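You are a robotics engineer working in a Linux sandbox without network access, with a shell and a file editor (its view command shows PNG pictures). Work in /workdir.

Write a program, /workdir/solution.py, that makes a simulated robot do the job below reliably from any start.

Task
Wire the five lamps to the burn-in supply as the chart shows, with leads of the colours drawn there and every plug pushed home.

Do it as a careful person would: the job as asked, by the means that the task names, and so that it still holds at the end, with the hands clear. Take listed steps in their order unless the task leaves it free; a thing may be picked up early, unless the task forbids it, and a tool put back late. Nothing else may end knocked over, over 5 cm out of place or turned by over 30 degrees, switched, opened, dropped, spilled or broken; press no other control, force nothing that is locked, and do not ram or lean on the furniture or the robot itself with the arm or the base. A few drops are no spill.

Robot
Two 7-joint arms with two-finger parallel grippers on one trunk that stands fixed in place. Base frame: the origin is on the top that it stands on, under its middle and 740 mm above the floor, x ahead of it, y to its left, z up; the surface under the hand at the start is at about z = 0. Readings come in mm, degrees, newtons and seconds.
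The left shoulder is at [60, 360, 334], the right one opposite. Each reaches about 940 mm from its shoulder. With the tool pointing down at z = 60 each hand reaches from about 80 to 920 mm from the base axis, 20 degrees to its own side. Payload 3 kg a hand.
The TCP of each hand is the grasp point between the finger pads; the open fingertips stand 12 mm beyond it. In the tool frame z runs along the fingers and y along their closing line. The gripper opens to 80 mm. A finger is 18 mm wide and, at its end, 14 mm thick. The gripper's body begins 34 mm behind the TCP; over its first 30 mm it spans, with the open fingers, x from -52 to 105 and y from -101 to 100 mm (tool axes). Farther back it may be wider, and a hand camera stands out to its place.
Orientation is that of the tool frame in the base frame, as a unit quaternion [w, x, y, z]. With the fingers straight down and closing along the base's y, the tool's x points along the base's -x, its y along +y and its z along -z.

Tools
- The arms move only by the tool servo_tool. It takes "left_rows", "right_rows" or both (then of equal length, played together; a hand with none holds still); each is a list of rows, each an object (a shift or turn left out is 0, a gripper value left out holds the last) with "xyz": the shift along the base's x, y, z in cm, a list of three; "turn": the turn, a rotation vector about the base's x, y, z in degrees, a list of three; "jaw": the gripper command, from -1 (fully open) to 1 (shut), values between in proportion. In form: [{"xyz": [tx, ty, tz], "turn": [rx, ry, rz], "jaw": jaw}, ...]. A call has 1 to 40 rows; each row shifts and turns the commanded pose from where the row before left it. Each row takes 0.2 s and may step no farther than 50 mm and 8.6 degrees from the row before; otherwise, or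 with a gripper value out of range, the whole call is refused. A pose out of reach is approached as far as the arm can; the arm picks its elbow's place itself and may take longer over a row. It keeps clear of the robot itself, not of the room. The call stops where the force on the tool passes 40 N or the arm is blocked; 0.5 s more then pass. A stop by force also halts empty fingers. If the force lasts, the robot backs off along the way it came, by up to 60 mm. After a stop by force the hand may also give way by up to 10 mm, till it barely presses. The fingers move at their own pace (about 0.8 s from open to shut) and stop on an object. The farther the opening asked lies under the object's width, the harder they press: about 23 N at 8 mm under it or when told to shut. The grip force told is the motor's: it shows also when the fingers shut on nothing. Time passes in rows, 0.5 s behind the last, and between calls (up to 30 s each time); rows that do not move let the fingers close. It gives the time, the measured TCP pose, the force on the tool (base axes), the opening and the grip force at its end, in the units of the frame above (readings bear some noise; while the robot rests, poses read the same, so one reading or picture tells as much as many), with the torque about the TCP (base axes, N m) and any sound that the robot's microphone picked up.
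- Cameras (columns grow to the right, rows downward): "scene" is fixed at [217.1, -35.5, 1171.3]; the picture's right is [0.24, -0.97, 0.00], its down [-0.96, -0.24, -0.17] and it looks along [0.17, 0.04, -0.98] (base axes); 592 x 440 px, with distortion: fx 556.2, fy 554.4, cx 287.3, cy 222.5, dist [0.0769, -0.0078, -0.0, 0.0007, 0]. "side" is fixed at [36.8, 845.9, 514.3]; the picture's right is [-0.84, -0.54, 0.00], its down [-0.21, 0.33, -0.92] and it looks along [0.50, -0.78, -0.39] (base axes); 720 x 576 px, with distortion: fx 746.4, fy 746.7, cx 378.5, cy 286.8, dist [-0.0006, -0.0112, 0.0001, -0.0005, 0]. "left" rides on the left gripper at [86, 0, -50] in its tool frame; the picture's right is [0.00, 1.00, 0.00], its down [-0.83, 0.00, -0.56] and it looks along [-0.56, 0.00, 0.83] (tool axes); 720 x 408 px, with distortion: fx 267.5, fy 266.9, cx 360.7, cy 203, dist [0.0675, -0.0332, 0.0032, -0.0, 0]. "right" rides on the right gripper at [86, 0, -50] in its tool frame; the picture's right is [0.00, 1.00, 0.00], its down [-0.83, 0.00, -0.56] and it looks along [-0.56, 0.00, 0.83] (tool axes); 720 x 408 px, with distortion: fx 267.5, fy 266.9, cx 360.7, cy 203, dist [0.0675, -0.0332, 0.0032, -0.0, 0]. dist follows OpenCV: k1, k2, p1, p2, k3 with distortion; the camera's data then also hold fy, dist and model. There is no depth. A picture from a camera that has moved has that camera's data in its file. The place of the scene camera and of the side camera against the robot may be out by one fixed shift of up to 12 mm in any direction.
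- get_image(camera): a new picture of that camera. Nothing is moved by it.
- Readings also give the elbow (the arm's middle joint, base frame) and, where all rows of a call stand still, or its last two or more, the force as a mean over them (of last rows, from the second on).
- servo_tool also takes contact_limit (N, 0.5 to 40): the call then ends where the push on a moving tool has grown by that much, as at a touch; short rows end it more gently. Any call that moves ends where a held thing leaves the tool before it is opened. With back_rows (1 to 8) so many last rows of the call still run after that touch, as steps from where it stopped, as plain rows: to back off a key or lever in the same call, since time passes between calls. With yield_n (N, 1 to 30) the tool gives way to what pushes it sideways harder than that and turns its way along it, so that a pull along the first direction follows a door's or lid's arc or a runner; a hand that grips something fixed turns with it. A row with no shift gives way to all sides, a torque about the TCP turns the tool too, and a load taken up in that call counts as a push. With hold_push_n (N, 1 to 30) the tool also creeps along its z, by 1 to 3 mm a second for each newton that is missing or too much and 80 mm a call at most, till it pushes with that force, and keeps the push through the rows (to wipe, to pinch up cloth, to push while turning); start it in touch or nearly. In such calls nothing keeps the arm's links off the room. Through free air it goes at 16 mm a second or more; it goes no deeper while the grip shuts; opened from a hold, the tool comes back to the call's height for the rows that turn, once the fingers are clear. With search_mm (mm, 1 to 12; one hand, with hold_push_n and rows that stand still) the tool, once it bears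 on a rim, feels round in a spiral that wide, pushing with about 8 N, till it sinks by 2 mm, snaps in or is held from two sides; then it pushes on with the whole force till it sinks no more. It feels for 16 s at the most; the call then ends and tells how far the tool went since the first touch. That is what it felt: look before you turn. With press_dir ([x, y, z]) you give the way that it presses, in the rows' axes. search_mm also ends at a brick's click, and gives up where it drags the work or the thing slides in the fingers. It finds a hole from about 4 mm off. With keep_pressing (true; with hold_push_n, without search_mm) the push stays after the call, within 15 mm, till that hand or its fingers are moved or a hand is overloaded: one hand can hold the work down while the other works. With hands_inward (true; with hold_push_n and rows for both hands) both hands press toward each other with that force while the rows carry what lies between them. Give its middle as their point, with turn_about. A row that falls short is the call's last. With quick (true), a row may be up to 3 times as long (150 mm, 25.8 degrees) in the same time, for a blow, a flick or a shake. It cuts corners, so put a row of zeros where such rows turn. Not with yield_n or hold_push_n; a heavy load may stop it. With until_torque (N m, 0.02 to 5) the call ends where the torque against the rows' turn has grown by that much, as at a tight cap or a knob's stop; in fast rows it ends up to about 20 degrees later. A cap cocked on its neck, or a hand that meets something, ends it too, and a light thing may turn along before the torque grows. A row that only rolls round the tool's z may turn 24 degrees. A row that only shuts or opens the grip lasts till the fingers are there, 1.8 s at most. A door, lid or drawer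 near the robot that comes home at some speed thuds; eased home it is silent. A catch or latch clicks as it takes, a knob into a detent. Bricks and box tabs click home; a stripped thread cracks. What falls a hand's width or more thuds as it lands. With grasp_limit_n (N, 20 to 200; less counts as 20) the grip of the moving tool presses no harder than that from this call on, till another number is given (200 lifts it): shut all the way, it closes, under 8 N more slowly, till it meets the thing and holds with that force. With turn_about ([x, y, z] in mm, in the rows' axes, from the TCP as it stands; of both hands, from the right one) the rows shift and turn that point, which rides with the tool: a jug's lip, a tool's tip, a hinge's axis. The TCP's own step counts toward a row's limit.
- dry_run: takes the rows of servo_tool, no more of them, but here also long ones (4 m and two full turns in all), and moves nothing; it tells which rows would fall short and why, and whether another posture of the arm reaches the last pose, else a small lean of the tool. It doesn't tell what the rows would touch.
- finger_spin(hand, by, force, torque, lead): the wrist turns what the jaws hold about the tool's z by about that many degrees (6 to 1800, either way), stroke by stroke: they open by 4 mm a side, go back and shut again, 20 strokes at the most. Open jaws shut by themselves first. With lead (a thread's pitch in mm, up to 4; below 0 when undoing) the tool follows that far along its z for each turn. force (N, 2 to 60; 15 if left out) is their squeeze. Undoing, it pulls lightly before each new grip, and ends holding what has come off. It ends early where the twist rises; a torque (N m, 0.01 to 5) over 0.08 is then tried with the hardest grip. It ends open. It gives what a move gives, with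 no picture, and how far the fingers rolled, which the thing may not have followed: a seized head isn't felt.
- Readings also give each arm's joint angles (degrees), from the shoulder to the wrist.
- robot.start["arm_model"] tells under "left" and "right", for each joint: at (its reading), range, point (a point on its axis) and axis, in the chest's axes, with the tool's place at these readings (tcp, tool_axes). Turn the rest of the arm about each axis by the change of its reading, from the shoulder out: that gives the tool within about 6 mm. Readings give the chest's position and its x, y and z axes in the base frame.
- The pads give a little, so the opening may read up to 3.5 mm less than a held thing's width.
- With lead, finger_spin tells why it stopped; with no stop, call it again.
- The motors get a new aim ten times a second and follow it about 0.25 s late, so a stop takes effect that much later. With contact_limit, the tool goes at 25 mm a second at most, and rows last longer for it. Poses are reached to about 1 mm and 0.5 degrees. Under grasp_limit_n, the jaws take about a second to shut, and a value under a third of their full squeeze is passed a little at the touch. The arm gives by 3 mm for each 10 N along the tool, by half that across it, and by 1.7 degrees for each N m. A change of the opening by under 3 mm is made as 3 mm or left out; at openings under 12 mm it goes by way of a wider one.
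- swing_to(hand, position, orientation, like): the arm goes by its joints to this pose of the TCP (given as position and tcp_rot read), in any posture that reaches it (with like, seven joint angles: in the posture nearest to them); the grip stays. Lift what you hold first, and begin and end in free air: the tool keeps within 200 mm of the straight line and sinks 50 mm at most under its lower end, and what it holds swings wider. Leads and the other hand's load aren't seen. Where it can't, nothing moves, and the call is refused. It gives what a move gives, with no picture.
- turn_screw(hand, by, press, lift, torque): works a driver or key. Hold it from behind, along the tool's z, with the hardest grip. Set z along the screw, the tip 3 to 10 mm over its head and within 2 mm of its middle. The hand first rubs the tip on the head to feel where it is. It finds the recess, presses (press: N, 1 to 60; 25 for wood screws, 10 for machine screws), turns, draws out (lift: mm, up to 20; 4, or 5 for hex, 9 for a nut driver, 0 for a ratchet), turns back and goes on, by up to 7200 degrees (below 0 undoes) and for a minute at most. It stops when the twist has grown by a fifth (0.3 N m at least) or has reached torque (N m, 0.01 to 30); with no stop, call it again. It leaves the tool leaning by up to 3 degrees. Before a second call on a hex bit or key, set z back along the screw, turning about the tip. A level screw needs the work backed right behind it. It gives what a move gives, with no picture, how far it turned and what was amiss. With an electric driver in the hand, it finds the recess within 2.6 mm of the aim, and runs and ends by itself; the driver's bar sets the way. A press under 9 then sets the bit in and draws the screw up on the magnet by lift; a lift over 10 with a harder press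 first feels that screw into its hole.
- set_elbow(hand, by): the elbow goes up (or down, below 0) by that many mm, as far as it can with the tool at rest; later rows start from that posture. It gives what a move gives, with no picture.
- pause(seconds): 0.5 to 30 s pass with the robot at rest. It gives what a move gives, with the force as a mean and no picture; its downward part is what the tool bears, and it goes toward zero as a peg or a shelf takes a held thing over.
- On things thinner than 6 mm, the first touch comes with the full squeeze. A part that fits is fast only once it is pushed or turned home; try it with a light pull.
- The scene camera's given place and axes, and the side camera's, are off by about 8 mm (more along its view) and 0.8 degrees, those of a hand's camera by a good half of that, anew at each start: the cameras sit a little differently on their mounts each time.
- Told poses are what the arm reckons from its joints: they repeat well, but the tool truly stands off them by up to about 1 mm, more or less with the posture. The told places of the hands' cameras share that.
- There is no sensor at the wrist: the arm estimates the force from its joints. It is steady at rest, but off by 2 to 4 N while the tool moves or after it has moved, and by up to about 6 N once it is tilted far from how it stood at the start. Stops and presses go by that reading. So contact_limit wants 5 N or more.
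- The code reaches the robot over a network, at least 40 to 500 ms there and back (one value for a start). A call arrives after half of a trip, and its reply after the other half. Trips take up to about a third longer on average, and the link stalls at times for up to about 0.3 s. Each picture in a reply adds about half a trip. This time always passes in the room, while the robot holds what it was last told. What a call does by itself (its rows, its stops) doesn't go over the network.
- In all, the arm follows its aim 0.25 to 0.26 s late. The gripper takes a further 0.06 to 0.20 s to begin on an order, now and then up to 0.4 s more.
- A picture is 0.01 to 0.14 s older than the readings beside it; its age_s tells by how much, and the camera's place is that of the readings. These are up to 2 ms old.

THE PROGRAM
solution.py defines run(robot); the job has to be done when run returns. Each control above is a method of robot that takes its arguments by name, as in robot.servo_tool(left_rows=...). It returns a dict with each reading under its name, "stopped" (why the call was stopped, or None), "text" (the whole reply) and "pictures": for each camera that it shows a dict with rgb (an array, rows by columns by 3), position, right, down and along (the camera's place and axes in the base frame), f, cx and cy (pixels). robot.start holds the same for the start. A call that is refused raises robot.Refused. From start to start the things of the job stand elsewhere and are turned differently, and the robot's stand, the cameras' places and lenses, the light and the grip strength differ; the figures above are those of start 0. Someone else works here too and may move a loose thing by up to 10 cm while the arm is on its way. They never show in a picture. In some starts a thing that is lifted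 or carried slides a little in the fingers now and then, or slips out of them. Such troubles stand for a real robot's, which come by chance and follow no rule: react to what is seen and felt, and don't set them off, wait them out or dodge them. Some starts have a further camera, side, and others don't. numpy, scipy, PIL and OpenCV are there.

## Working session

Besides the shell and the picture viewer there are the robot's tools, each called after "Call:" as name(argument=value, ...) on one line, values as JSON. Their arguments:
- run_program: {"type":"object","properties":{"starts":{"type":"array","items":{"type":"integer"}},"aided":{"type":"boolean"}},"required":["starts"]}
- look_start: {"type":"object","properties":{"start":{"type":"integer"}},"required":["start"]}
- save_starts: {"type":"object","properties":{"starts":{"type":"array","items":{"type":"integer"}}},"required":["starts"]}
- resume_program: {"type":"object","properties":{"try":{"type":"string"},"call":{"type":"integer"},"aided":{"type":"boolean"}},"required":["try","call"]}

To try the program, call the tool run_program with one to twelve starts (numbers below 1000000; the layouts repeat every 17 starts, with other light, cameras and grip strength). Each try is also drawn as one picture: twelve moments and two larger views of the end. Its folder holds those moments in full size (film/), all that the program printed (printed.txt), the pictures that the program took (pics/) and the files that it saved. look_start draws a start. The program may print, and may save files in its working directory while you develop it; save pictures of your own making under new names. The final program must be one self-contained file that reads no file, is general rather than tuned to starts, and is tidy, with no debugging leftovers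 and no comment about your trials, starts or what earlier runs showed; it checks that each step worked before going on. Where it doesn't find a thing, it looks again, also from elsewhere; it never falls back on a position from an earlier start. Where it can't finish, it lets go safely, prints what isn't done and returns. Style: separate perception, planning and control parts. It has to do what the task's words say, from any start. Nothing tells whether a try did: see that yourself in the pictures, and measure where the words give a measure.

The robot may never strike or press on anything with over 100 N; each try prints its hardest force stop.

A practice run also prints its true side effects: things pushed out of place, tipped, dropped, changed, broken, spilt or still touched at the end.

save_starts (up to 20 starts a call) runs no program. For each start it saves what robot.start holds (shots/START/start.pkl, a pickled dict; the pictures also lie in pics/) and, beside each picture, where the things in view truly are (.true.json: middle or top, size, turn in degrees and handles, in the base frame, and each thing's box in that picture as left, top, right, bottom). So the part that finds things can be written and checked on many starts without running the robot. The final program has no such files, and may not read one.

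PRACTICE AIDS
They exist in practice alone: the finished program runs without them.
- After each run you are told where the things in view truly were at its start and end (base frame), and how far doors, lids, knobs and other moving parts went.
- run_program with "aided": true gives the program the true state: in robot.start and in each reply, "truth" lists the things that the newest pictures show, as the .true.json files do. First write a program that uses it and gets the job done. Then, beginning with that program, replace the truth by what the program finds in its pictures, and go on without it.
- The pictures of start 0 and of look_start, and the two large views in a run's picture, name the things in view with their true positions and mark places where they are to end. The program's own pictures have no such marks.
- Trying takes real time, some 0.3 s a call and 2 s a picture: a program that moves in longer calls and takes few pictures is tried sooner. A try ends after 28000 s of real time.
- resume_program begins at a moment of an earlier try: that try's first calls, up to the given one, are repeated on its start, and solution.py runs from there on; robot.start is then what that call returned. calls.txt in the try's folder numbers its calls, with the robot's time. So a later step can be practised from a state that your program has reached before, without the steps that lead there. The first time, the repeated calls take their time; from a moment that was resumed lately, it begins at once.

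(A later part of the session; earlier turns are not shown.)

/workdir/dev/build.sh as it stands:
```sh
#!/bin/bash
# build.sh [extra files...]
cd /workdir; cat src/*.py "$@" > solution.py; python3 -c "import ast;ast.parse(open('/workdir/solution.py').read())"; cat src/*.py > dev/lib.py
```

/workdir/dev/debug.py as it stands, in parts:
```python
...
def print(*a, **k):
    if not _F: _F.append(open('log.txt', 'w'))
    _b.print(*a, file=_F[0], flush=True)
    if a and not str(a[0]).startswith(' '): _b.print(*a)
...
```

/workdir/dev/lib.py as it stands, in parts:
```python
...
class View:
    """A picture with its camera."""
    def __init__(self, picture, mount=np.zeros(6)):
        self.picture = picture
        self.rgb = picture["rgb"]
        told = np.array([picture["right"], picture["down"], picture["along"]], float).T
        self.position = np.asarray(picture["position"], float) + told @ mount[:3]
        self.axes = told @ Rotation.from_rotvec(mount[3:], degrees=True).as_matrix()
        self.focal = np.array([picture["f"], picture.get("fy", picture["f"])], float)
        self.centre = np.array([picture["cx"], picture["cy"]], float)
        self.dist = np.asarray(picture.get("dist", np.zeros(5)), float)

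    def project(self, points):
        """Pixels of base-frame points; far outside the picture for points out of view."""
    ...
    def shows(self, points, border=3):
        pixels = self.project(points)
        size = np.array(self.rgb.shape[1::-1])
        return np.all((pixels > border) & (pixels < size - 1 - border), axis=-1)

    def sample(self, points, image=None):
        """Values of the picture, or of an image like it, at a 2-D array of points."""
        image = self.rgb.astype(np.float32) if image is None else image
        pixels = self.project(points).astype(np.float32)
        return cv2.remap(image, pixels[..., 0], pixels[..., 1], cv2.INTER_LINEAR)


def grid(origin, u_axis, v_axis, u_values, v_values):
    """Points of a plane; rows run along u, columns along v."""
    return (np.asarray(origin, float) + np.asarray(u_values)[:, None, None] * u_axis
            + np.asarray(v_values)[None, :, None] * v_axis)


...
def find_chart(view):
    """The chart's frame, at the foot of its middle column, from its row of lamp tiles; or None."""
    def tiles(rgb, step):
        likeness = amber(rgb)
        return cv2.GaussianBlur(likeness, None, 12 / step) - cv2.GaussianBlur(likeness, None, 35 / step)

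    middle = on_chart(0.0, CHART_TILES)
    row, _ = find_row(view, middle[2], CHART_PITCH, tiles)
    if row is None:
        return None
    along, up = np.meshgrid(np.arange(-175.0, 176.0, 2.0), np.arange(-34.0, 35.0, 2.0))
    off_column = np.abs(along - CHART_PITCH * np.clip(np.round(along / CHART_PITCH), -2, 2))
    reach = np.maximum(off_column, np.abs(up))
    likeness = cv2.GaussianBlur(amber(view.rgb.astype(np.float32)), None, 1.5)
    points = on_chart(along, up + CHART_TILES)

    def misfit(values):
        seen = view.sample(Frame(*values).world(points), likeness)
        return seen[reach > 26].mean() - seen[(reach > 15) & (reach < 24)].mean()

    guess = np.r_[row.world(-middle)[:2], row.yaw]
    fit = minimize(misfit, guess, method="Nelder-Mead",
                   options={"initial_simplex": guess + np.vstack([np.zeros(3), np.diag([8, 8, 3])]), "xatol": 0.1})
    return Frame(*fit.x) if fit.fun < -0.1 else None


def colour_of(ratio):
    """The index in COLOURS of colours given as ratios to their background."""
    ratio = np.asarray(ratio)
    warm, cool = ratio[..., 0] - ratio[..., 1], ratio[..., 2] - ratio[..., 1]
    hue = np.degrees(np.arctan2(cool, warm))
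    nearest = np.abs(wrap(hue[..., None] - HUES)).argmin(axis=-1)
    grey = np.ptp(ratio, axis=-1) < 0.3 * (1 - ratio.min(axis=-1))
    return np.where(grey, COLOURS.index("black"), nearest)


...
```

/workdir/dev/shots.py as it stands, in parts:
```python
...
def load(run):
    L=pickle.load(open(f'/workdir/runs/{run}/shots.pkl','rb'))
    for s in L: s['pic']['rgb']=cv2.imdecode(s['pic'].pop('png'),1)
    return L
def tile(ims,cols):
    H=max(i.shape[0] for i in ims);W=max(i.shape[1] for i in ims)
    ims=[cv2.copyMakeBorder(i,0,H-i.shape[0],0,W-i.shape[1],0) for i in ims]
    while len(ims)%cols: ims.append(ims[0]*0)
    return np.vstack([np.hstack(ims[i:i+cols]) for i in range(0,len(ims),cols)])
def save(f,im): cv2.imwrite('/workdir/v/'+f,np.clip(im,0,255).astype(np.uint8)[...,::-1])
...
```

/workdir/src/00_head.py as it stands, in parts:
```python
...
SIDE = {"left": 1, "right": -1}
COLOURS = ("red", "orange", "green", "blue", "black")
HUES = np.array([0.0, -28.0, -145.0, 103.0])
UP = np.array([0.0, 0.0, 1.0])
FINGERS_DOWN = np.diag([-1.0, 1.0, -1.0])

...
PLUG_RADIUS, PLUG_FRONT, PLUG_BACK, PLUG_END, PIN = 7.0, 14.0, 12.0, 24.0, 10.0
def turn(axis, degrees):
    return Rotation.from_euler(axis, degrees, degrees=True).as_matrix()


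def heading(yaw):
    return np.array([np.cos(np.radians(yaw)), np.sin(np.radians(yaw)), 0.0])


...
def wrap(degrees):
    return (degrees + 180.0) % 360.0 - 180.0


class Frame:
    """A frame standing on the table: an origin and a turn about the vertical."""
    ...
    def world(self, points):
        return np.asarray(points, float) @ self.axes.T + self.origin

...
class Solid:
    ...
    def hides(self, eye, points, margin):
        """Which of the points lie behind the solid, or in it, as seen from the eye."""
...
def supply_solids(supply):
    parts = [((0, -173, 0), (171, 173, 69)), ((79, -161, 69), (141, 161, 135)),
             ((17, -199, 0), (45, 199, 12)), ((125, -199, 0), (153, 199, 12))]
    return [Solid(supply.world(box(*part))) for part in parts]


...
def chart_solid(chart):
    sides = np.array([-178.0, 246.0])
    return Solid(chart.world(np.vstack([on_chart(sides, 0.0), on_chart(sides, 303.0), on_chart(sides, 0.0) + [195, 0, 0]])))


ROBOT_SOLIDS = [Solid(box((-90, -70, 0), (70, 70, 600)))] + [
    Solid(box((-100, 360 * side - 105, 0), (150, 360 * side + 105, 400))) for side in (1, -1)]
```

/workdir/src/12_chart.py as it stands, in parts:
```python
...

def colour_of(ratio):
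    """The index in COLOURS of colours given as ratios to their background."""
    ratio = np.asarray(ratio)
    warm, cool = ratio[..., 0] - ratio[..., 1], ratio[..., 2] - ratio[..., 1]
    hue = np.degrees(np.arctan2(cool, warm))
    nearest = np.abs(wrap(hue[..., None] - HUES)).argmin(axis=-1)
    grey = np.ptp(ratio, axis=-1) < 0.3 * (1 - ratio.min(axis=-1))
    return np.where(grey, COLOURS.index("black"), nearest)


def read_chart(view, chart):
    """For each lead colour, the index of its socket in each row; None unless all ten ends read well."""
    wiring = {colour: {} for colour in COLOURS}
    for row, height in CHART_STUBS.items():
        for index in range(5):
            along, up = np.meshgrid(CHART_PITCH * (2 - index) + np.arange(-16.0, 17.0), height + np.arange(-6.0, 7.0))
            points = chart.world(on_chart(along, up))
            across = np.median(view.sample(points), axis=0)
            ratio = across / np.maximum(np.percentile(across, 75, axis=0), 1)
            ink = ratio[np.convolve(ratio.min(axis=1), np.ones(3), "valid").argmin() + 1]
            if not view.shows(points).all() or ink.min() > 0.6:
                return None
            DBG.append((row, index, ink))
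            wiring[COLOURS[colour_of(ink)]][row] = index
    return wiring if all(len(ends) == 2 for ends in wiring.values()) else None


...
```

```bash
cd /workdir; sed -i '/DBG/d; s/< 0.3 \* (1 - ratio/< 0.2 * (1 - ratio/' src/12_chart.py; sed -i -e :a -e '/^\n*$/{$d;N;ba' -e '}' src/12_chart.py; printf '\n\n' >> src/12_chart.py
cat > src/13_leads.py <<'E'
Plug = namedtuple("Plug", "colour xyz yaw score")


def plug_template(along, across):
    """Weights over a plug seen from above: positive on it and its cable, negative round it."""
    half = np.where(along > -PLUG_BACK, PLUG_RADIUS, np.interp(along, [-PLUG_END, -PLUG_BACK], [2.2, 4.5]))
    outside = np.maximum(np.abs(across) - half, along - PLUG_FRONT - 2)
    inside = (outside < 0) & (along > -PLUG_END - 12)
    rim = (outside >= 0) & (outside < 5) & (along > -PLUG_END - 12)
    return (1.0 * inside - 1.0 * rim) / inside.sum()


class TableMap:
    """What one picture shows of the leads on the table, as a top-down map."""

    def __init__(self, view, low, high, step, solids, height=PLUG_RADIUS):
        self.low, self.step, self.height = np.array([low[0], low[1], height]), step, height
        self.points = grid([0, 0, height], heading(0), heading(90),
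                           np.arange(low[0], high[0], step), np.arange(low[1], high[1], step))
        self.seen = view.shows(self.points) & (view.project(self.points)[..., 1] < view.finger_row)
        for solid in solids:
            self.seen[self.seen] = ~solid.hides(view.position, self.points[self.seen], 3.0)
        rgb = view.sample(self.points)
        ratio = rgb / np.maximum(np.median(rgb[self.seen], axis=0), 1) if self.seen.any() else np.ones_like(rgb)
        least = cv2.GaussianBlur(ratio.min(axis=-1), None, 0.6)
        disc = cv2.getStructuringElement(cv2.MORPH_ELLIPSE, (2 * int(14 / step) + 1,) * 2)
        shade = cv2.erode(np.where(self.seen, cv2.dilate(least * self.seen, disc), 9).astype(np.float32), disc)
        shade = np.clip(shade, 0.15, 1.3)
        self.ink = np.clip((1 - least / shade - 0.25) / 0.3, 0, 1) * self.seen
        self.colour = colour_of(cv2.GaussianBlur(ratio, None, 0.8) / shade[..., None])

    def layer(self, colour):
        return (self.ink * (self.colour == COLOURS.index(colour))).astype(np.float32)

    def values(self, image, points):
        cells = (np.asarray(points)[..., :2] - self.low[:2]) / self.step
        return map_coordinates(image, np.moveaxis(cells, -1, 0), order=1)

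    def marks(self, colour):
        """The places that show this colour."""
        return self.points[self.layer(colour) > 0.5]

    def plugs(self, colour):
        """The plugs of this colour, the clearest first."""
        layer = self.layer(colour)
        span = np.arange(-int(40 / self.step), int(40 / self.step) + 1) * self.step
        x, y = np.meshgrid(span, span, indexing="ij")
        yaws = np.arange(-180.0, 180.0, 15.0)
        scores = np.array([cv2.filter2D(layer, -1, plug_template(x * c + y * s, y * c - x * s).astype(np.float32),
                                        borderType=cv2.BORDER_CONSTANT) for c, s, _ in map(heading, yaws)])
        best, found = scores.max(axis=0), []
        while best.max() > 0.3 and len(found) < 4:
            i, j = np.unravel_index(best.argmax(), best.shape)
            plug = max((self.refine(colour, layer, self.points[i, j], yaws[scores[:, i, j].argmax()] + flip)
                        for flip in (0, 180)), key=lambda plug: plug.score)
            found.append(plug)
            local = Frame(*plug.xyz[:2], plug.yaw).local(self.points)
            best[(np.abs(local[..., 0]) < 34) & (np.abs(local[..., 1]) < 11)] = 0
            best[i, j] = 0
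        return found

    def refine(self, colour, layer, place, yaw):
        along, across = np.meshgrid(np.arange(-36.0, 22.0) + 0.5, np.arange(-12.0, 12.0) + 0.5)
        weights = plug_template(along, across)
        local = np.stack([along, across, 0 * along], -1)

        def misfit(values):
            return -(self.values(layer, Frame(*values).world(local)) * weights).sum()

        guess = np.r_[place[:2], yaw]
        fit = minimize(misfit, guess, method="Nelder-Mead",
                       options={"initial_simplex": guess + np.vstack([np.zeros(3), np.diag([2, 2, 6])]),
                                "xatol": 0.1, "fatol": 1e-3})
        return Plug(colour, np.r_[fit.x[:2], self.height], wrap(fit.x[2]), -fit.fun)


E
python3 - <<'E'
s=open('src/10_view.py').read()
s=s.replace("""        self.dist = np.asarray(picture.get("dist", np.zeros(5)), float)
""","""        self.dist = np.asarray(picture.get("dist", np.zeros(5)), float)
        self.finger_row = self.project(picture["position"] + told @ FINGERTIP_FROM_CAMERA)[1] - 4
""")
open('src/10_view.py','w').write(s)
s=open('src/00_head.py').read()
s=s.replace("FINGERS_DOWN =","FINGERTIP_FROM_CAMERA = np.array([0.0, 28.0, 94.0])\nFINGERS_DOWN =")
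open('src/00_head.py','w').write(s)
E
dev/build.sh; cd dev; cat > t10.py <<'E'
from lib import *; from shots import *
import time,sys
cal=pickle.load(open('cal.pkl','rb'))
PAL=np.array([[255,0,0],[255,160,0],[0,200,0],[0,80,255],[0,0,0]],float)
def draw(M):
    im=(255*(1-M.ink[...,None])+PAL[M.colour]*M.ink[...,None]); im[~M.seen]=190; return im[::-1,::-1]
ims=[]; E={'over':[],'hover':[]}; F={'over':[],'hover':[]}
for r in RUNS:
    L=load(r); m=cal[r][0]; S=Frame(*cal[r][1][:2],cal[r][2]); C=find_chart(View(L[0]['pic'],m['left']))
    solids=supply_solids(S)+[chart_solid(C)]+ROBOT_SOLIDS
    for k,s in enumerate(L):
        if s['tag'] not in E or k==3: continue
        v=View(s['pic'],m[s['cam']]); t0=time.time()
        if s['tag']=='over':
            y=360*SIDE[s['cam']]; M=TableMap(v,(100,y-380),(700,y+380),1.5,solids)
            if len(ims)<12: ims.append(draw(M))
        else:
            p=np.array(s['state'][s['cam']+'_position']); M=TableMap(v,p-80,p+80,0.7,solids)
        T=[t for t in s['truth'] if 'plug' in t['name']]
        for c in COLOURS:
            P=M.plugs(c); TT=[t for t in T if t['name'].startswith(c) and M.values(M.seen*1.,[t['centre']])[0]>.9]
            if s['tag']=='hover': TT=[t for t in TT if np.linalg.norm(t['centre'][:2]-p[:2])<50]; P=[q for q in P if np.linalg.norm(q.xyz[:2]-p[:2])<50]
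            for t in TT:
                q=min(P,key=lambda q:np.linalg.norm(q.xyz-t['centre']),default=None)
                if q is None or np.linalg.norm((q.xyz-t['centre'])[:2])>15: print('MISS',r,k,c,t['centre']); continue
                yaw=wrap(2*(t['yaw']+90))/2; d=Frame(*t['centre'][:2],yaw).local(q.xyz)
                E[s['tag']].append([d[0],d[1],wrap(q.yaw-yaw),q.score]); P=[a for a in P if a is not q]
                if abs(wrap(q.yaw-yaw))>8 or q.score<.55: print('BAD',r,k,c,np.round(E[s['tag']][-1],2),t['centre'])
            for q in P: print('FALSE',r,k,c,np.round(q.xyz),round(q.score,2))
    print(r,round(time.time()-t0,1))
for k in E: print(k,len(E[k]),np.round(np.percentile(E[k],[0,5,50,95,100],axis=0),2))
save('a.png',tile(ims,4))
E
time python3 t10.py
```

```text
FALSE 006_start1 1 red [377. 130.   7.] 0.49
FALSE 006_start1 1 red [277. 141.   7.] 0.37
FALSE 006_start1 1 blue [296. 302.   7.] 0.35
FALSE 006_start1 1 blue [247. 314.   7.] 0.35
FALSE 006_start1 1 black [296. 400.   7.] 0.41
FALSE 006_start1 1 black [372. 443.   7.] 0.4
FALSE 006_start1 2 orange [ 306. -371.    7.] 0.43
FALSE 006_start1 2 orange [ 320. -418.    7.] 0.39
FALSE 006_start1 2 green [ 512. -290.    7.] 0.39
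FALSE 006_start1 2 green [ 448. -296.    7.] 0.37
006_start1 0.6
FALSE 006_start2 1 red [298. 230.   7.] 0.42
FALSE 006_start2 1 red [358. 168.   7.] 0.37
FALSE 006_start2 1 blue [329. 271.   7.] 0.42
FALSE 006_start2 1 blue [400. 212.   7.] 0.4
FALSE 006_start2 1 black [353. 355.   7.] 0.38
FALSE 006_start2 1 black [407. 316.   7.] 0.38
FALSE 006_start2 2 orange [ 445. -425.    7.] 0.33
FALSE 006_start2 2 orange [ 518. -395.    7.] 0.33
FALSE 006_start2 2 green [ 330. -358.    7.] 0.41
FALSE 006_start2 2 green [ 365. -391.    7.] 0.41
FALSE 006_start2 8 orange [ 385. -376.    7.] 0.35
FALSE 006_start2 8 orange [ 431. -329.    7.] 0.35
FALSE 006_start2 8 orange [ 409. -334.    7.] 0.31
006_start2 0.4
FALSE 006_start3 1 red [308. 201.   7.] 0.39
FALSE 006_start3 1 red [291. 247.   7.] 0.36
FALSE 006_start3 1 blue [242. 397.   7.] 0.44
FALSE 006_start3 1 blue [293. 366.   7.] 0.43
FALSE 006_start3 1 black [309. 369.   7.] 0.42
FALSE 006_start3 1 black [330. 420.   7.] 0.4
FALSE 006_start3 2 orange [ 425. -398.    7.] 0.31
FALSE 006_start3 2 orange [ 465. -362.    7.] 0.33
FALSE 006_start3 2 green [ 344. -305.    7.] 0.41
FALSE 006_start3 2 green [ 282. -233.    7.] 0.39
FALSE 006_start3 15 blue [367. 278.   7.] 0.72
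006_start3 1.0
FALSE 006_start4 1 red [172.  75.   7.] 0.43
FALSE 006_start4 1 red [272.  51.   7.] 0.42
FALSE 006_start4 1 blue [398. 303.   7.] 0.38
FALSE 006_start4 1 blue [416. 259.   7.] 0.37
FALSE 006_start4 1 black [450. 436.   7.] 0.44
FALSE 006_start4 1 black [433. 498.   7.] 0.4
FALSE 006_start4 2 orange [ 308. -370.    7.] 0.47
FALSE 006_start4 2 orange [ 380. -387.    7.] 0.37
FALSE 006_start4 2 green [ 312. -380.    7.] 0.41
FALSE 006_start4 2 green [ 330. -326.    7.] 0.38
FALSE 006_start4 8 black [ 446. -228.    7.] 0.37
FALSE 006_start4 8 black [ 446. -227.    7.] 0.36
FALSE 006_start4 8 black [ 486. -228.    7.] 0.31
006_start4 0.6
FALSE 006_start5 1 red [238. 132.   7.] 0.39
FALSE 006_start5 1 red [182. 114.   7.] 0.38
FALSE 006_start5 1 blue [283. 280.   7.] 0.39
FALSE 006_start5 1 blue [319. 323.   7.] 0.39
FALSE 006_start5 1 black [283. 460.   7.] 0.4
FALSE 006_start5 1 black [352. 406.   7.] 0.4
FALSE 006_start5 2 orange [ 260. -340.    7.] 0.33
FALSE 006_start5 2 orange [ 234. -381.    7.] 0.33
FALSE 006_start5 2 green [ 358. -254.    7.] 0.35
FALSE 006_start5 2 green [ 282. -256.    7.] 0.35
FALSE 006_start5 2 black [ 565. -183.    7.] 0.55
FALSE 006_start5 2 black [ 554. -171.    7.] 0.46
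FALSE 006_start5 14 blue [343. 271.   7.] 0.41
006_start5 0.5
FALSE 006_start8 1 red [176.  83.   7.] 0.43
FALSE 006_start8 1 red [269. 102.   7.] 0.41
FALSE 006_start8 1 blue [359. 233.   7.] 0.41
FALSE 006_start8 1 blue [252. 238.   7.] 0.38
FALSE 006_start8 1 black [322. 431.   7.] 0.39
FALSE 006_start8 1 black [291. 398.   7.] 0.38
FALSE 006_start8 2 orange [ 264. -501.    7.] 0.36
FALSE 006_start8 2 orange [ 307. -490.    7.] 0.34
FALSE 006_start8 2 green [ 496. -281.    7.] 0.34
FALSE 006_start8 2 green [ 411. -297.    7.] 0.33
FALSE 006_start8 2 black [ 598. -166.    7.] 0.31
FALSE 006_start8 16 black [336. 424.   7.] 0.45
006_start8 0.6
FALSE 006_start9 1 red [257. 177.   7.] 0.4
FALSE 006_start9 1 red [357.  90.   7.] 0.4
FALSE 006_start9 1 blue [262. 184.   7.] 0.43
FALSE 006_start9 1 blue [289. 229.   7.] 0.38
FALSE 006_start9 1 black [257. 303.   7.] 0.41
FALSE 006_start9 1 black [289. 304.   7.] 0.37
BAD 006_start9 2 orange [-1.4  -1.83  0.59  0.54] [444.0, -489.0, 7.0]
FALSE 006_start9 2 orange [ 303. -508.    7.] 0.41
FALSE 006_start9 2 orange [ 318. -551.    7.] 0.4
FALSE 006_start9 2 green [ 448. -469.    7.] 0.43
FALSE 006_start9 2 green [ 405. -469.    7.] 0.36
FALSE 006_start9 2 black [ 558. -278.    7.] 0.52
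BAD 006_start9 9 orange [ -6.8   -2.69 167.19   0.49] [444.0, -489.0, 7.0]
FALSE 006_start9 9 green [ 448. -472.    7.] 0.49
BAD 006_start9 15 black [ 2.62 -0.43 10.13  0.57] [372.0, 270.0, 7.0]
006_start9 0.6
FALSE 006_start10 1 red [384. 206.   7.] 0.34
FALSE 006_start10 1 red [437. 229.   7.] 0.32
FALSE 006_start10 1 blue [325. 309.   7.] 0.51
FALSE 006_start10 1 blue [269. 295.   7.] 0.42
FALSE 006_start10 1 black [402. 360.   7.] 0.37
FALSE 006_start10 1 black [337. 375.   7.] 0.37
MISS 006_start10 2 orange [464.0, -348.0, 7.0]
FALSE 006_start10 2 orange [ 443. -333.    7.] 0.46
FALSE 006_start10 2 orange [ 392. -307.    7.] 0.45
FALSE 006_start10 2 orange [ 446. -281.    7.] 0.47
FALSE 006_start10 2 green [ 466. -283.    7.] 0.39
FALSE 006_start10 2 green [ 540. -315.    7.] 0.37
FALSE 006_start10 9 green [ 450. -328.    7.] 0.42
FALSE 006_start10 9 green [ 520. -350.    7.] 0.43
FALSE 006_start10 15 black [409. 366.   7.] 0.42
006_start10 0.6
FALSE 006_start11 1 red [237. 202.   7.] 0.45
FALSE 006_start11 1 red [303. 213.   7.] 0.42
FALSE 006_start11 1 blue [201. 142.   7.] 0.44
FALSE 006_start11 1 blue [275. 201.   7.] 0.54
FALSE 006_start11 1 black [326. 241.   7.] 0.37
FALSE 006_start11 1 black [425. 222.   7.] 0.37
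FALSE 006_start11 2 orange [ 309. -293.    7.] 0.44
FALSE 006_start11 2 orange [ 439. -327.    7.] 0.36
FALSE 006_start11 2 green [ 279. -281.    7.] 0.4
FALSE 006_start11 2 green [ 264. -225.    7.] 0.37
FALSE 006_start11 2 black [ 564. -183.    7.] 0.49
FALSE 006_start11 2 black [ 575. -201.    7.] 0.55
FALSE 006_start11 2 black [ 558. -177.    7.] 0.48
FALSE 006_start11 8 orange [ 416. -303.    7.] 0.41
FALSE 006_start11 8 green [ 423. -290.    7.] 0.81
FALSE 006_start11 9 orange [ 459. -390.    7.] 0.69
FALSE 006_start11 15 black [294. 238.   7.] 0.4
006_start11 0.5
FALSE 006_start14 1 red [294. 367.   7.] 0.4
FALSE 006_start14 1 red [335. 285.   7.] 0.4
FALSE 006_start14 1 blue [355. 273.   7.] 0.42
FALSE 006_start14 1 blue [408. 283.   7.] 0.37
FALSE 006_start14 1 black [232. 384.   7.] 0.38
FALSE 006_start14 1 black [335. 390.   7.] 0.4
FALSE 006_start14 2 orange [ 294. -410.    7.] 0.34
FALSE 006_start14 2 orange [ 359. -385.    7.] 0.34
FALSE 006_start14 2 green [ 541. -306.    7.] 0.42
FALSE 006_start14 2 green [ 469. -304.    7.] 0.38
FALSE 006_start14 2 black [ 635. -169.    7.] 0.56
FALSE 006_start14 2 black [ 611. -128.    7.] 0.57
FALSE 006_start14 14 red [415. 231.   7.] 0.7
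FALSE 006_start14 14 blue [417. 281.   7.] 0.42
FALSE 006_start14 15 black [562. 276.   7.] 0.31
006_start14 0.5
MISS 006_start15 1 red [374.0, 59.0, 7.0]
FALSE 006_start15 1 red [247. 172.   7.] 0.46
FALSE 006_start15 1 red [260. 105.   7.] 0.43
FALSE 006_start15 1 red [215. 137.   7.] 0.43
FALSE 006_start15 1 blue [252. 184.   7.] 0.44
FALSE 006_start15 1 blue [317. 142.   7.] 0.41
FALSE 006_start15 1 black [346. 327.   7.] 0.41
FALSE 006_start15 1 black [248. 396.   7.] 0.38
BAD 006_start15 2 orange [-4.04 -0.07  0.46  0.54] [425.0, -434.0, 7.0]
BAD 006_start15 2 orange [ 2.73 -5.45 -6.86  0.53] [416.0, -477.0, 7.0]
FALSE 006_start15 2 orange [ 309. -410.    7.] 0.39
FALSE 006_start15 2 orange [ 233. -439.    7.] 0.38
FALSE 006_start15 2 green [ 344. -504.    7.] 0.37
FALSE 006_start15 2 green [ 352. -425.    7.] 0.4
FALSE 006_start15 2 black [ 577. -304.    7.] 0.55
FALSE 006_start15 2 black [ 556. -277.    7.] 0.46
FALSE 006_start15 9 green [ 380. -420.    7.] 0.44
FALSE 006_start15 9 green [ 416. -420.    7.] 0.36
BAD 006_start15 14 red [   0.57    0.76 -179.23    0.67] [406.0, 101.0, 7.0]
FALSE 006_start15 14 red [408. 101.   7.] 0.8
006_start15 0.5
FALSE 006_start16 1 red [210. 343.   7.] 0.45
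FALSE 006_start16 1 red [274. 338.   7.] 0.42
FALSE 006_start16 1 blue [260. 379.   7.] 0.39
FALSE 006_start16 1 blue [347. 360.   7.] 0.38
FALSE 006_start16 1 black [393. 471.   7.] 0.44
FALSE 006_start16 1 black [387. 514.   7.] 0.44
FALSE 006_start16 2 orange [ 345. -202.    7.] 0.41
FALSE 006_start16 2 orange [ 327. -146.    7.] 0.4
FALSE 006_start16 2 green [ 464. -129.    7.] 0.47
FALSE 006_start16 2 green [ 469. -157.    7.] 0.37
FALSE 006_start16 9 green [ 464. -154.    7.] 0.4
006_start16 0.4
over 118 [[-5.14 -5.45 -6.86  0.53]
 [-3.13 -3.32 -2.54  0.62]
 [-1.53 -1.11 -0.71  0.76]
 [ 0.45  1.16  0.74  0.82]
 [ 2.73  1.92  1.81  0.85]]
hover 114 [[-7.7000e+00 -2.6900e+00 -1.7923e+02  4.9000e-01]
 [-6.4100e+00 -1.9400e+00 -1.9100e+00  6.3000e-01]
 [ 1.2300e+00 -8.0000e-02 -5.1000e-01  7.3000e-01]
 [ 3.7900e+00  1.2000e+00  9.3000e-01  8.1000e-01]
 [ 5.0400e+00  1.4000e+00  1.6719e+02  8.4000e-01]]
real	1m31.427s
user	1m22.492s
sys	0m2.081s
```

View /workdir/v/a.png

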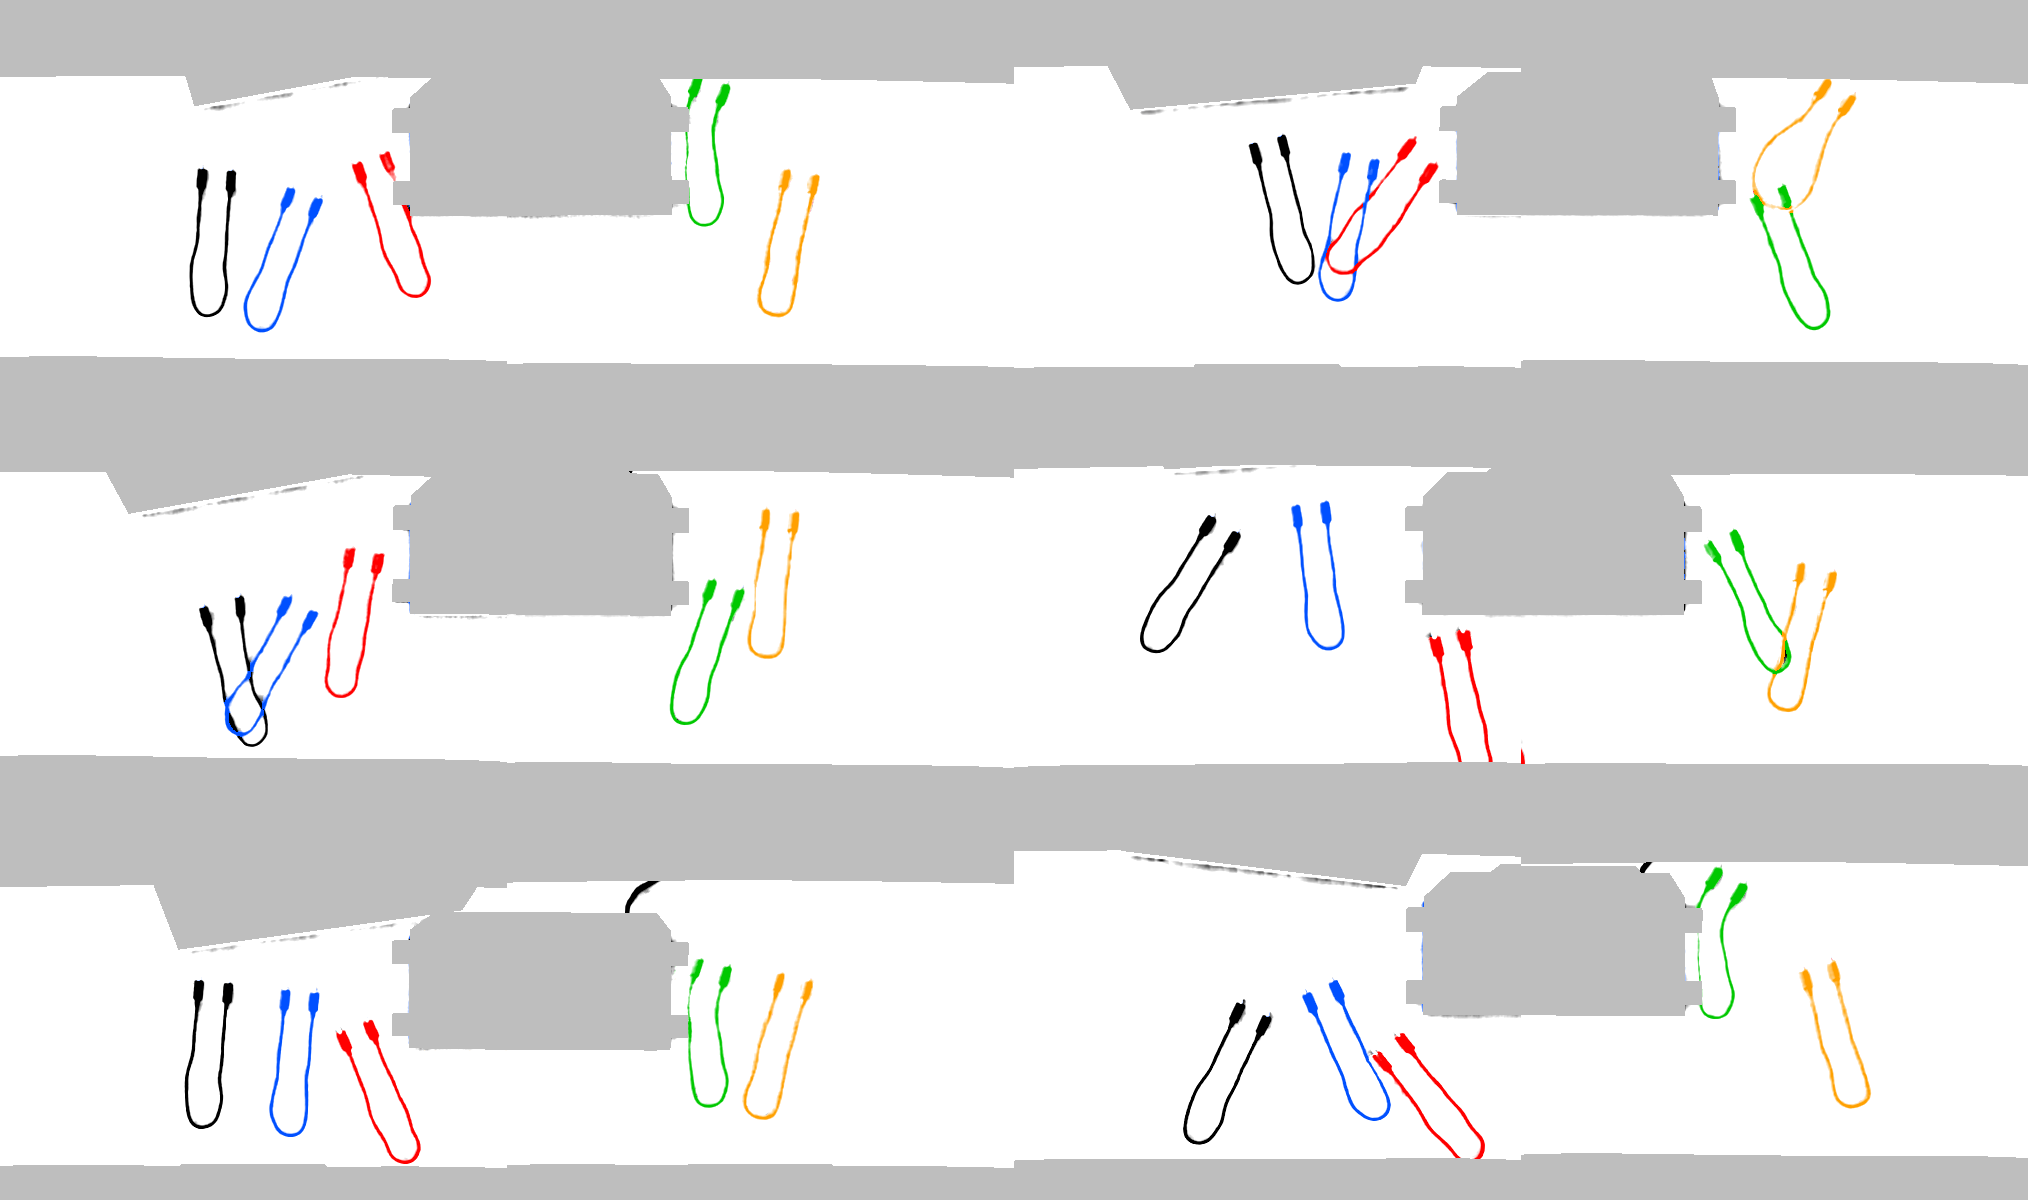

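```bash
cd /workdir/dev; cat > t11.py <<'E'
from lib import *; from shots import *
import time,sys
cal=pickle.load(open('cal.pkl','rb'))
PAL=np.array([[255,0,0],[255,160,0],[0,200,0],[0,80,255],[0,0,0]],float)
def draw(M):
    im=(255*(1-M.ink[...,None])+PAL[M.colour]*M.ink[...,None]); im[~M.seen]=190; return im
ims=[];E=[]
for r in RUNS:
    L=load(r); m=cal[r][0]; S=Frame(*cal[r][1][:2],cal[r][2])
    solids=supply_solids(S)+ROBOT_SOLIDS
    for k,s in enumerate(L):
        if s['tag']!='hover': continue
        v=View(s['pic'],m[s['cam']]); p=np.array(s['state'][s['cam']+'_position']); M=TableMap(v,p-55,p+55,0.7,solids)
        t=min([t for t in s['truth'] if 'plug' in t['name']],key=lambda t:np.linalg.norm(t['centre'][:2]-p[:2]))
        if np.linalg.norm(t['centre'][:2]-p[:2])>15: continue
        c=t['name'].split()[0]; q=min(M.plugs(c),key=lambda q:np.linalg.norm(q.xyz-t['centre']),default=None)
        if q is None: print('miss',r,k,c); continue
        yaw=wrap(2*(t['yaw']+90))/2; d=Frame(*t['centre'][:2],yaw).local(q.xyz); e=[d[0],d[1],wrap(q.yaw-yaw),q.score]; E.append(e)
        a=np.hstack([v.sample(M.points),draw(M)]).astype(np.uint8).copy()
        for P,col in ((q.xyz,(0,255,255)),(t['centre'],(255,0,255))):
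            u=((np.array(P)-M.low)/M.step).round().astype(int); cv2.circle(a,(u[1],u[0]),2,col,-1)
        a=a[::-1,::-1].copy(); cv2.putText(a,f'{r[9:]}/{k} {np.round(e,1)} {q.score:.2f}',(2,10),0,.35,(0,0,0)); ims.append((max(abs(e[0]),abs(e[2])/2),a))
print(len(E),np.round(np.percentile(E,[0,5,50,95,100],axis=0),2))
ims.sort(key=lambda a:-a[0]); save('a.png',cv2.resize(tile([a for _,a in ims[:12]],4),None,fx=1.4,fy=1.4))
E
python3 t11.py
```

```text
miss 006_start16 8 green
55 [[-7.02 -2.47 -5.16  0.62]
 [-4.99 -2.01 -1.    0.67]
 [ 0.96 -0.12 -0.08  0.78]
 [ 3.17  1.21  0.91  0.83]
 [ 4.54  1.39  1.28  0.84]]
```

View /workdir/v/a.png

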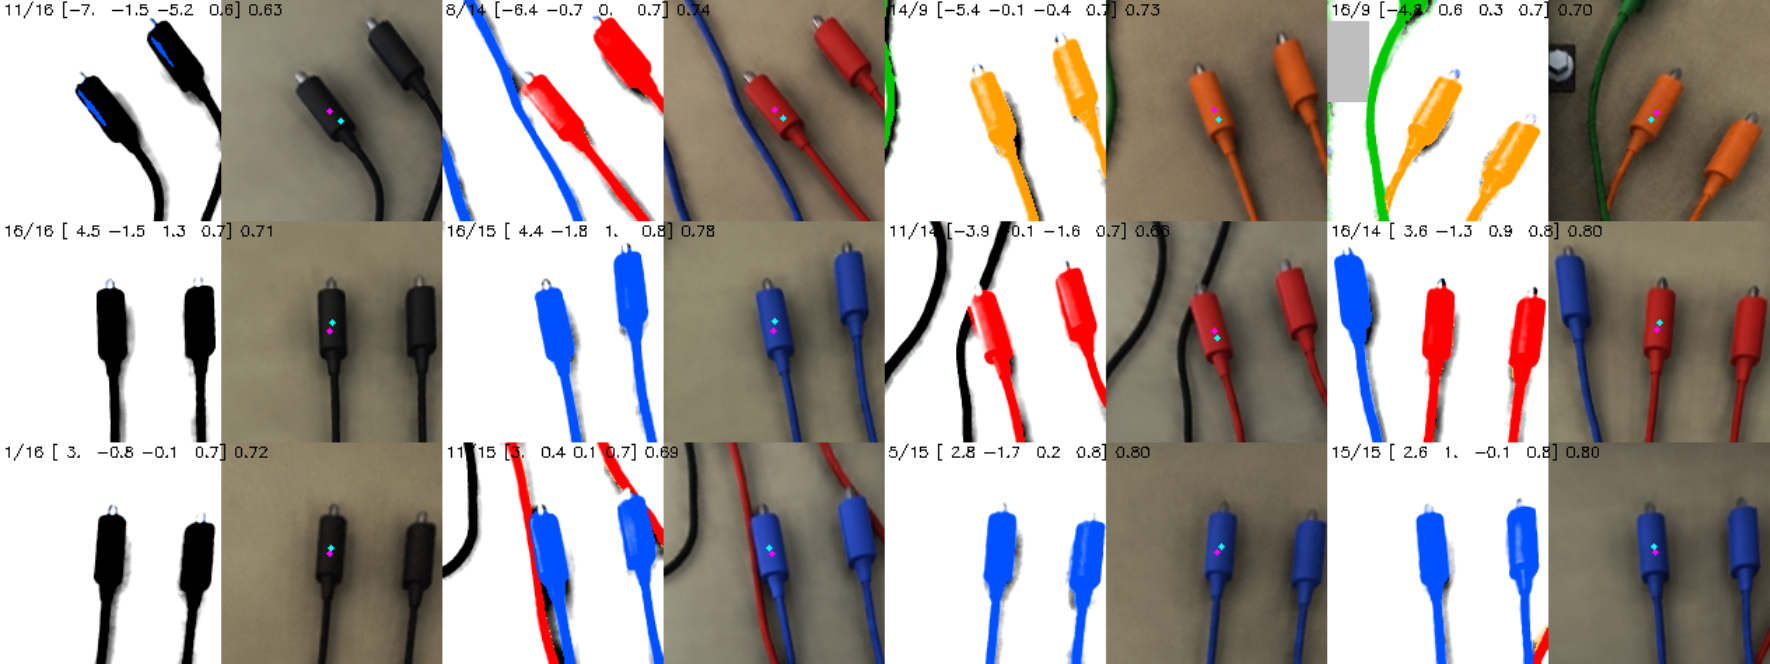

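```bash
cd /workdir; cat > src/13_leads.py <<'E'
Plug = namedtuple("Plug", "colour xyz yaw score")


def plug_template(sight):
    """Points round a plug, in the level plane of its axis, and weights: positive on its outline's inside."""
    along, across = np.meshgrid(np.arange(-35.5, 26.0), np.arange(-15.5, 16.0))
    points = np.stack([along, across, 0 * along], -1).reshape(-1, 3)
    ray = points[:, None] + np.linspace(-7, 7, 15)[:, None] * sight / sight[2]
    x, r = ray[..., 0], np.hypot(ray[..., 1], ray[..., 2])
    body = np.maximum(r - PLUG_RADIUS, np.maximum(x - PLUG_FRONT, -PLUG_BACK - x))
    tail = np.maximum(r - np.interp(x, [-PLUG_END - 1, -PLUG_END, -PLUG_BACK], [2.0, 2.7, 4.2]), x)
    outside = np.minimum(body, tail).min(axis=1)
    weights = np.clip(-outside, -1, 1)[outside < 4]
    return points[outside < 4], weights / weights[weights > 0].sum()


class TableMap:
    """What one picture shows of the leads, as a top-down map with a layer for each colour."""

    def __init__(self, view, low, high, step, solids, height=PLUG_RADIUS):
        self.eye, self.low, self.step = view.position, np.asarray(low[:2], float), step
        self.points = grid([0, 0, height], heading(0), heading(90),
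                           np.arange(low[0], high[0], step), np.arange(low[1], high[1], step))
        self.seen = view.shows(self.points) & (view.project(self.points)[..., 1] < view.finger_row)
        for solid in solids:
            self.seen[self.seen] = ~solid.hides(view.position, self.points[self.seen], 3.0)
        rgb = view.sample(self.points)
        ratio = rgb / np.maximum(np.median(rgb[self.seen], axis=0), 1) if self.seen.any() else np.ones_like(rgb)
        ratio = cv2.GaussianBlur(ratio, None, 0.6)
        saturation = np.ptp(ratio, axis=-1) / (ratio.mean(axis=-1) + 0.1)
        hue = nearest_hue(ratio)
        self.layers = {colour: np.clip(1.2 * saturation / level - 0.7, 0, 1) * (hue == index) * self.seen
                       for index, (colour, level) in enumerate(zip(COLOURS, EDGE_SATURATIONS))}
        light = ratio.max(axis=-1)
        disc = cv2.getStructuringElement(cv2.MORPH_ELLIPSE, (2 * int(15 / step) + 1,) * 2)
        around = cv2.dilate(np.minimum(light, 1.1) * self.seen, disc)
        around = cv2.erode(np.where(self.seen, around, 9).astype(np.float32), disc)
        dark = np.clip((0.72 - light / np.maximum(around, 0.15)) / 0.32, 0, 1)
        self.layers["black"] = dark * np.clip(1 - 2 * sum(self.layers.values()), 0, 1) * self.seen

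    def values(self, image, points):
        cells = (np.asarray(points)[..., :2] - self.low) / self.step
        return map_coordinates(image, np.moveaxis(cells, -1, 0), order=1)

    def marks(self, colour):
        """The places that show this colour."""
        return self.points[self.layers[colour] > 0.3]

    def plugs(self, colour):
        """The plugs of this colour."""
        thick, found = cv2.GaussianBlur(self.layers[colour], None, 4.0 / self.step), []
        for _ in range(6):
            if thick.max() < 0.6:
                break
            place = self.points[np.unravel_index(thick.argmax(), thick.shape)]
            plug = self.fit_plug(colour, place)
            thick[np.linalg.norm(self.points - place, axis=-1) < 12] = 0
            if plug.score > 0.55 and all(np.linalg.norm(plug.xyz - other.xyz) > 10 for other in found):
                found.append(plug)
                thick[np.linalg.norm(self.points - plug.xyz, axis=-1) < 22] = 0
        return found

    def fit_plug(self, colour, place):
        def misfit(values, template):
            return -self.values(self.layers[colour], Frame(*values).world(template[0])) @ template[1]

        starts = [np.r_[(place + shift * heading(yaw))[:2], yaw] for yaw in range(-180, 180, 15) for shift in (-7, 0, 7)]
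        best, fits = min(starts, key=lambda values: misfit(values, PLUG_FROM_ABOVE)), []
        for guess in (best, best + [0, 0, 180]):
            template = plug_template((place - self.eye) @ turn("z", guess[2]))
            simplex = guess + np.vstack([np.zeros(3), np.diag([3, 3, 6])])
            fits.append(minimize(misfit, guess, args=(template,), method="Nelder-Mead",
                                 options={"initial_simplex": simplex, "xatol": 0.1, "fatol": 1e-3}))
        fit = min(fits, key=lambda fit: fit.fun)
        return Plug(colour, np.r_[fit.x[:2], place[2]], wrap(fit.x[2]), -fit.fun)


PLUG_FROM_ABOVE = plug_template(UP)


E
python3 - <<'E'
s=open('src/12_chart.py').read()
a=s.index('def colour_of'); b=s.index('def read_chart')
s=s[:a]+'''def nearest_hue(ratio):
    """The index in COLOURS of the hue of colours given as ratios to their background."""
    hue = np.degrees(np.arctan2(ratio[..., 2] - ratio[..., 1], ratio[..., 0] - ratio[..., 1]))
    return np.abs(wrap(hue[..., None] - HUES)).argmin(axis=-1)


'''+s[b:]
s=s.replace("wiring[COLOURS[colour_of(ink)]][row] = index",'''grey = np.ptp(ink) < 0.18 * (1 - ink.min())
            wiring["black" if grey else COLOURS[nearest_hue(ink)]][row] = index''')
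open('src/12_chart.py','w').write(s)
E
sed -i 's/^UP = /EDGE_SATURATIONS = (0.55, 0.6, 0.36, 0.63)\nUP = /' src/00_head.py; dev/build.sh; cd dev
python3 - <<'E'
for f in ('t10.py','t11.py'):
    s=open(f).read()
    a=s.index('    im=(255*'); b=s.index('\n',a)
    s=s[:a]+"    im=255-sum(M.layers[c][...,None]*(255-PAL[i]) for i,c in enumerate(COLOURS)); im[~M.seen]=190; return np.clip(im,0,255)"+("[::-1,::-1]" if f=='t10.py' else '')+s[b:]
    s=s.replace("((np.array(P)-M.low)","((np.array(P)[:2]-M.low)").replace("    print(r,round(time.time()-t0,1))\n","")
    open(f,'w').write(s)
E
python3 t11.py; cp ../v/a.png ../v/b.png; time python3 t10.py | tail -45
```

```text
miss 006_start16 8 green
55 [[-1.4  -1.67 -0.56  0.8 ]
 [-0.57 -1.39 -0.47  0.85]
 [ 0.94  0.37  0.19  0.96]
 [ 2.7   1.55  0.92  0.97]
 [ 3.12  1.79  1.26  0.97]]
FALSE 006_start5 2 black [ 564. -180.    7.] 0.59
FALSE 006_start9 2 black [ 561. -280.    7.] 0.61
FALSE 006_start9 9 green [ 449. -472.    7.] 0.55
FALSE 006_start11 2 black [ 565. -184.    7.] 0.57
FALSE 006_start11 2 black [ 573. -196.    7.] 0.57
FALSE 006_start14 2 black [ 634. -166.    7.] 0.6
FALSE 006_start14 2 black [ 616. -133.    7.] 0.59
FALSE 006_start15 2 black [ 574. -299.    7.] 0.61
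FALSE 006_start15 2 black [ 566. -286.    7.] 0.57
over 120 [[-4.12 -2.41 -1.72  0.75]
 [-1.37 -1.97 -1.3   0.82]
 [ 0.08 -0.34 -0.13  0.88]
 [ 1.6   1.51  1.62  0.9 ]
 [ 2.5   1.95  2.31  0.92]]
hover 114 [[-1.79 -2.07 -1.53  0.78]
 [-0.57 -1.5  -1.34  0.85]
 [ 0.96  0.35 -0.3   0.95]
 [ 2.95  1.55  0.9   0.96]
 [ 3.92  1.77  1.28  0.97]]
real	0m32.146s
user	0m26.383s
sys	0m2.224s
```

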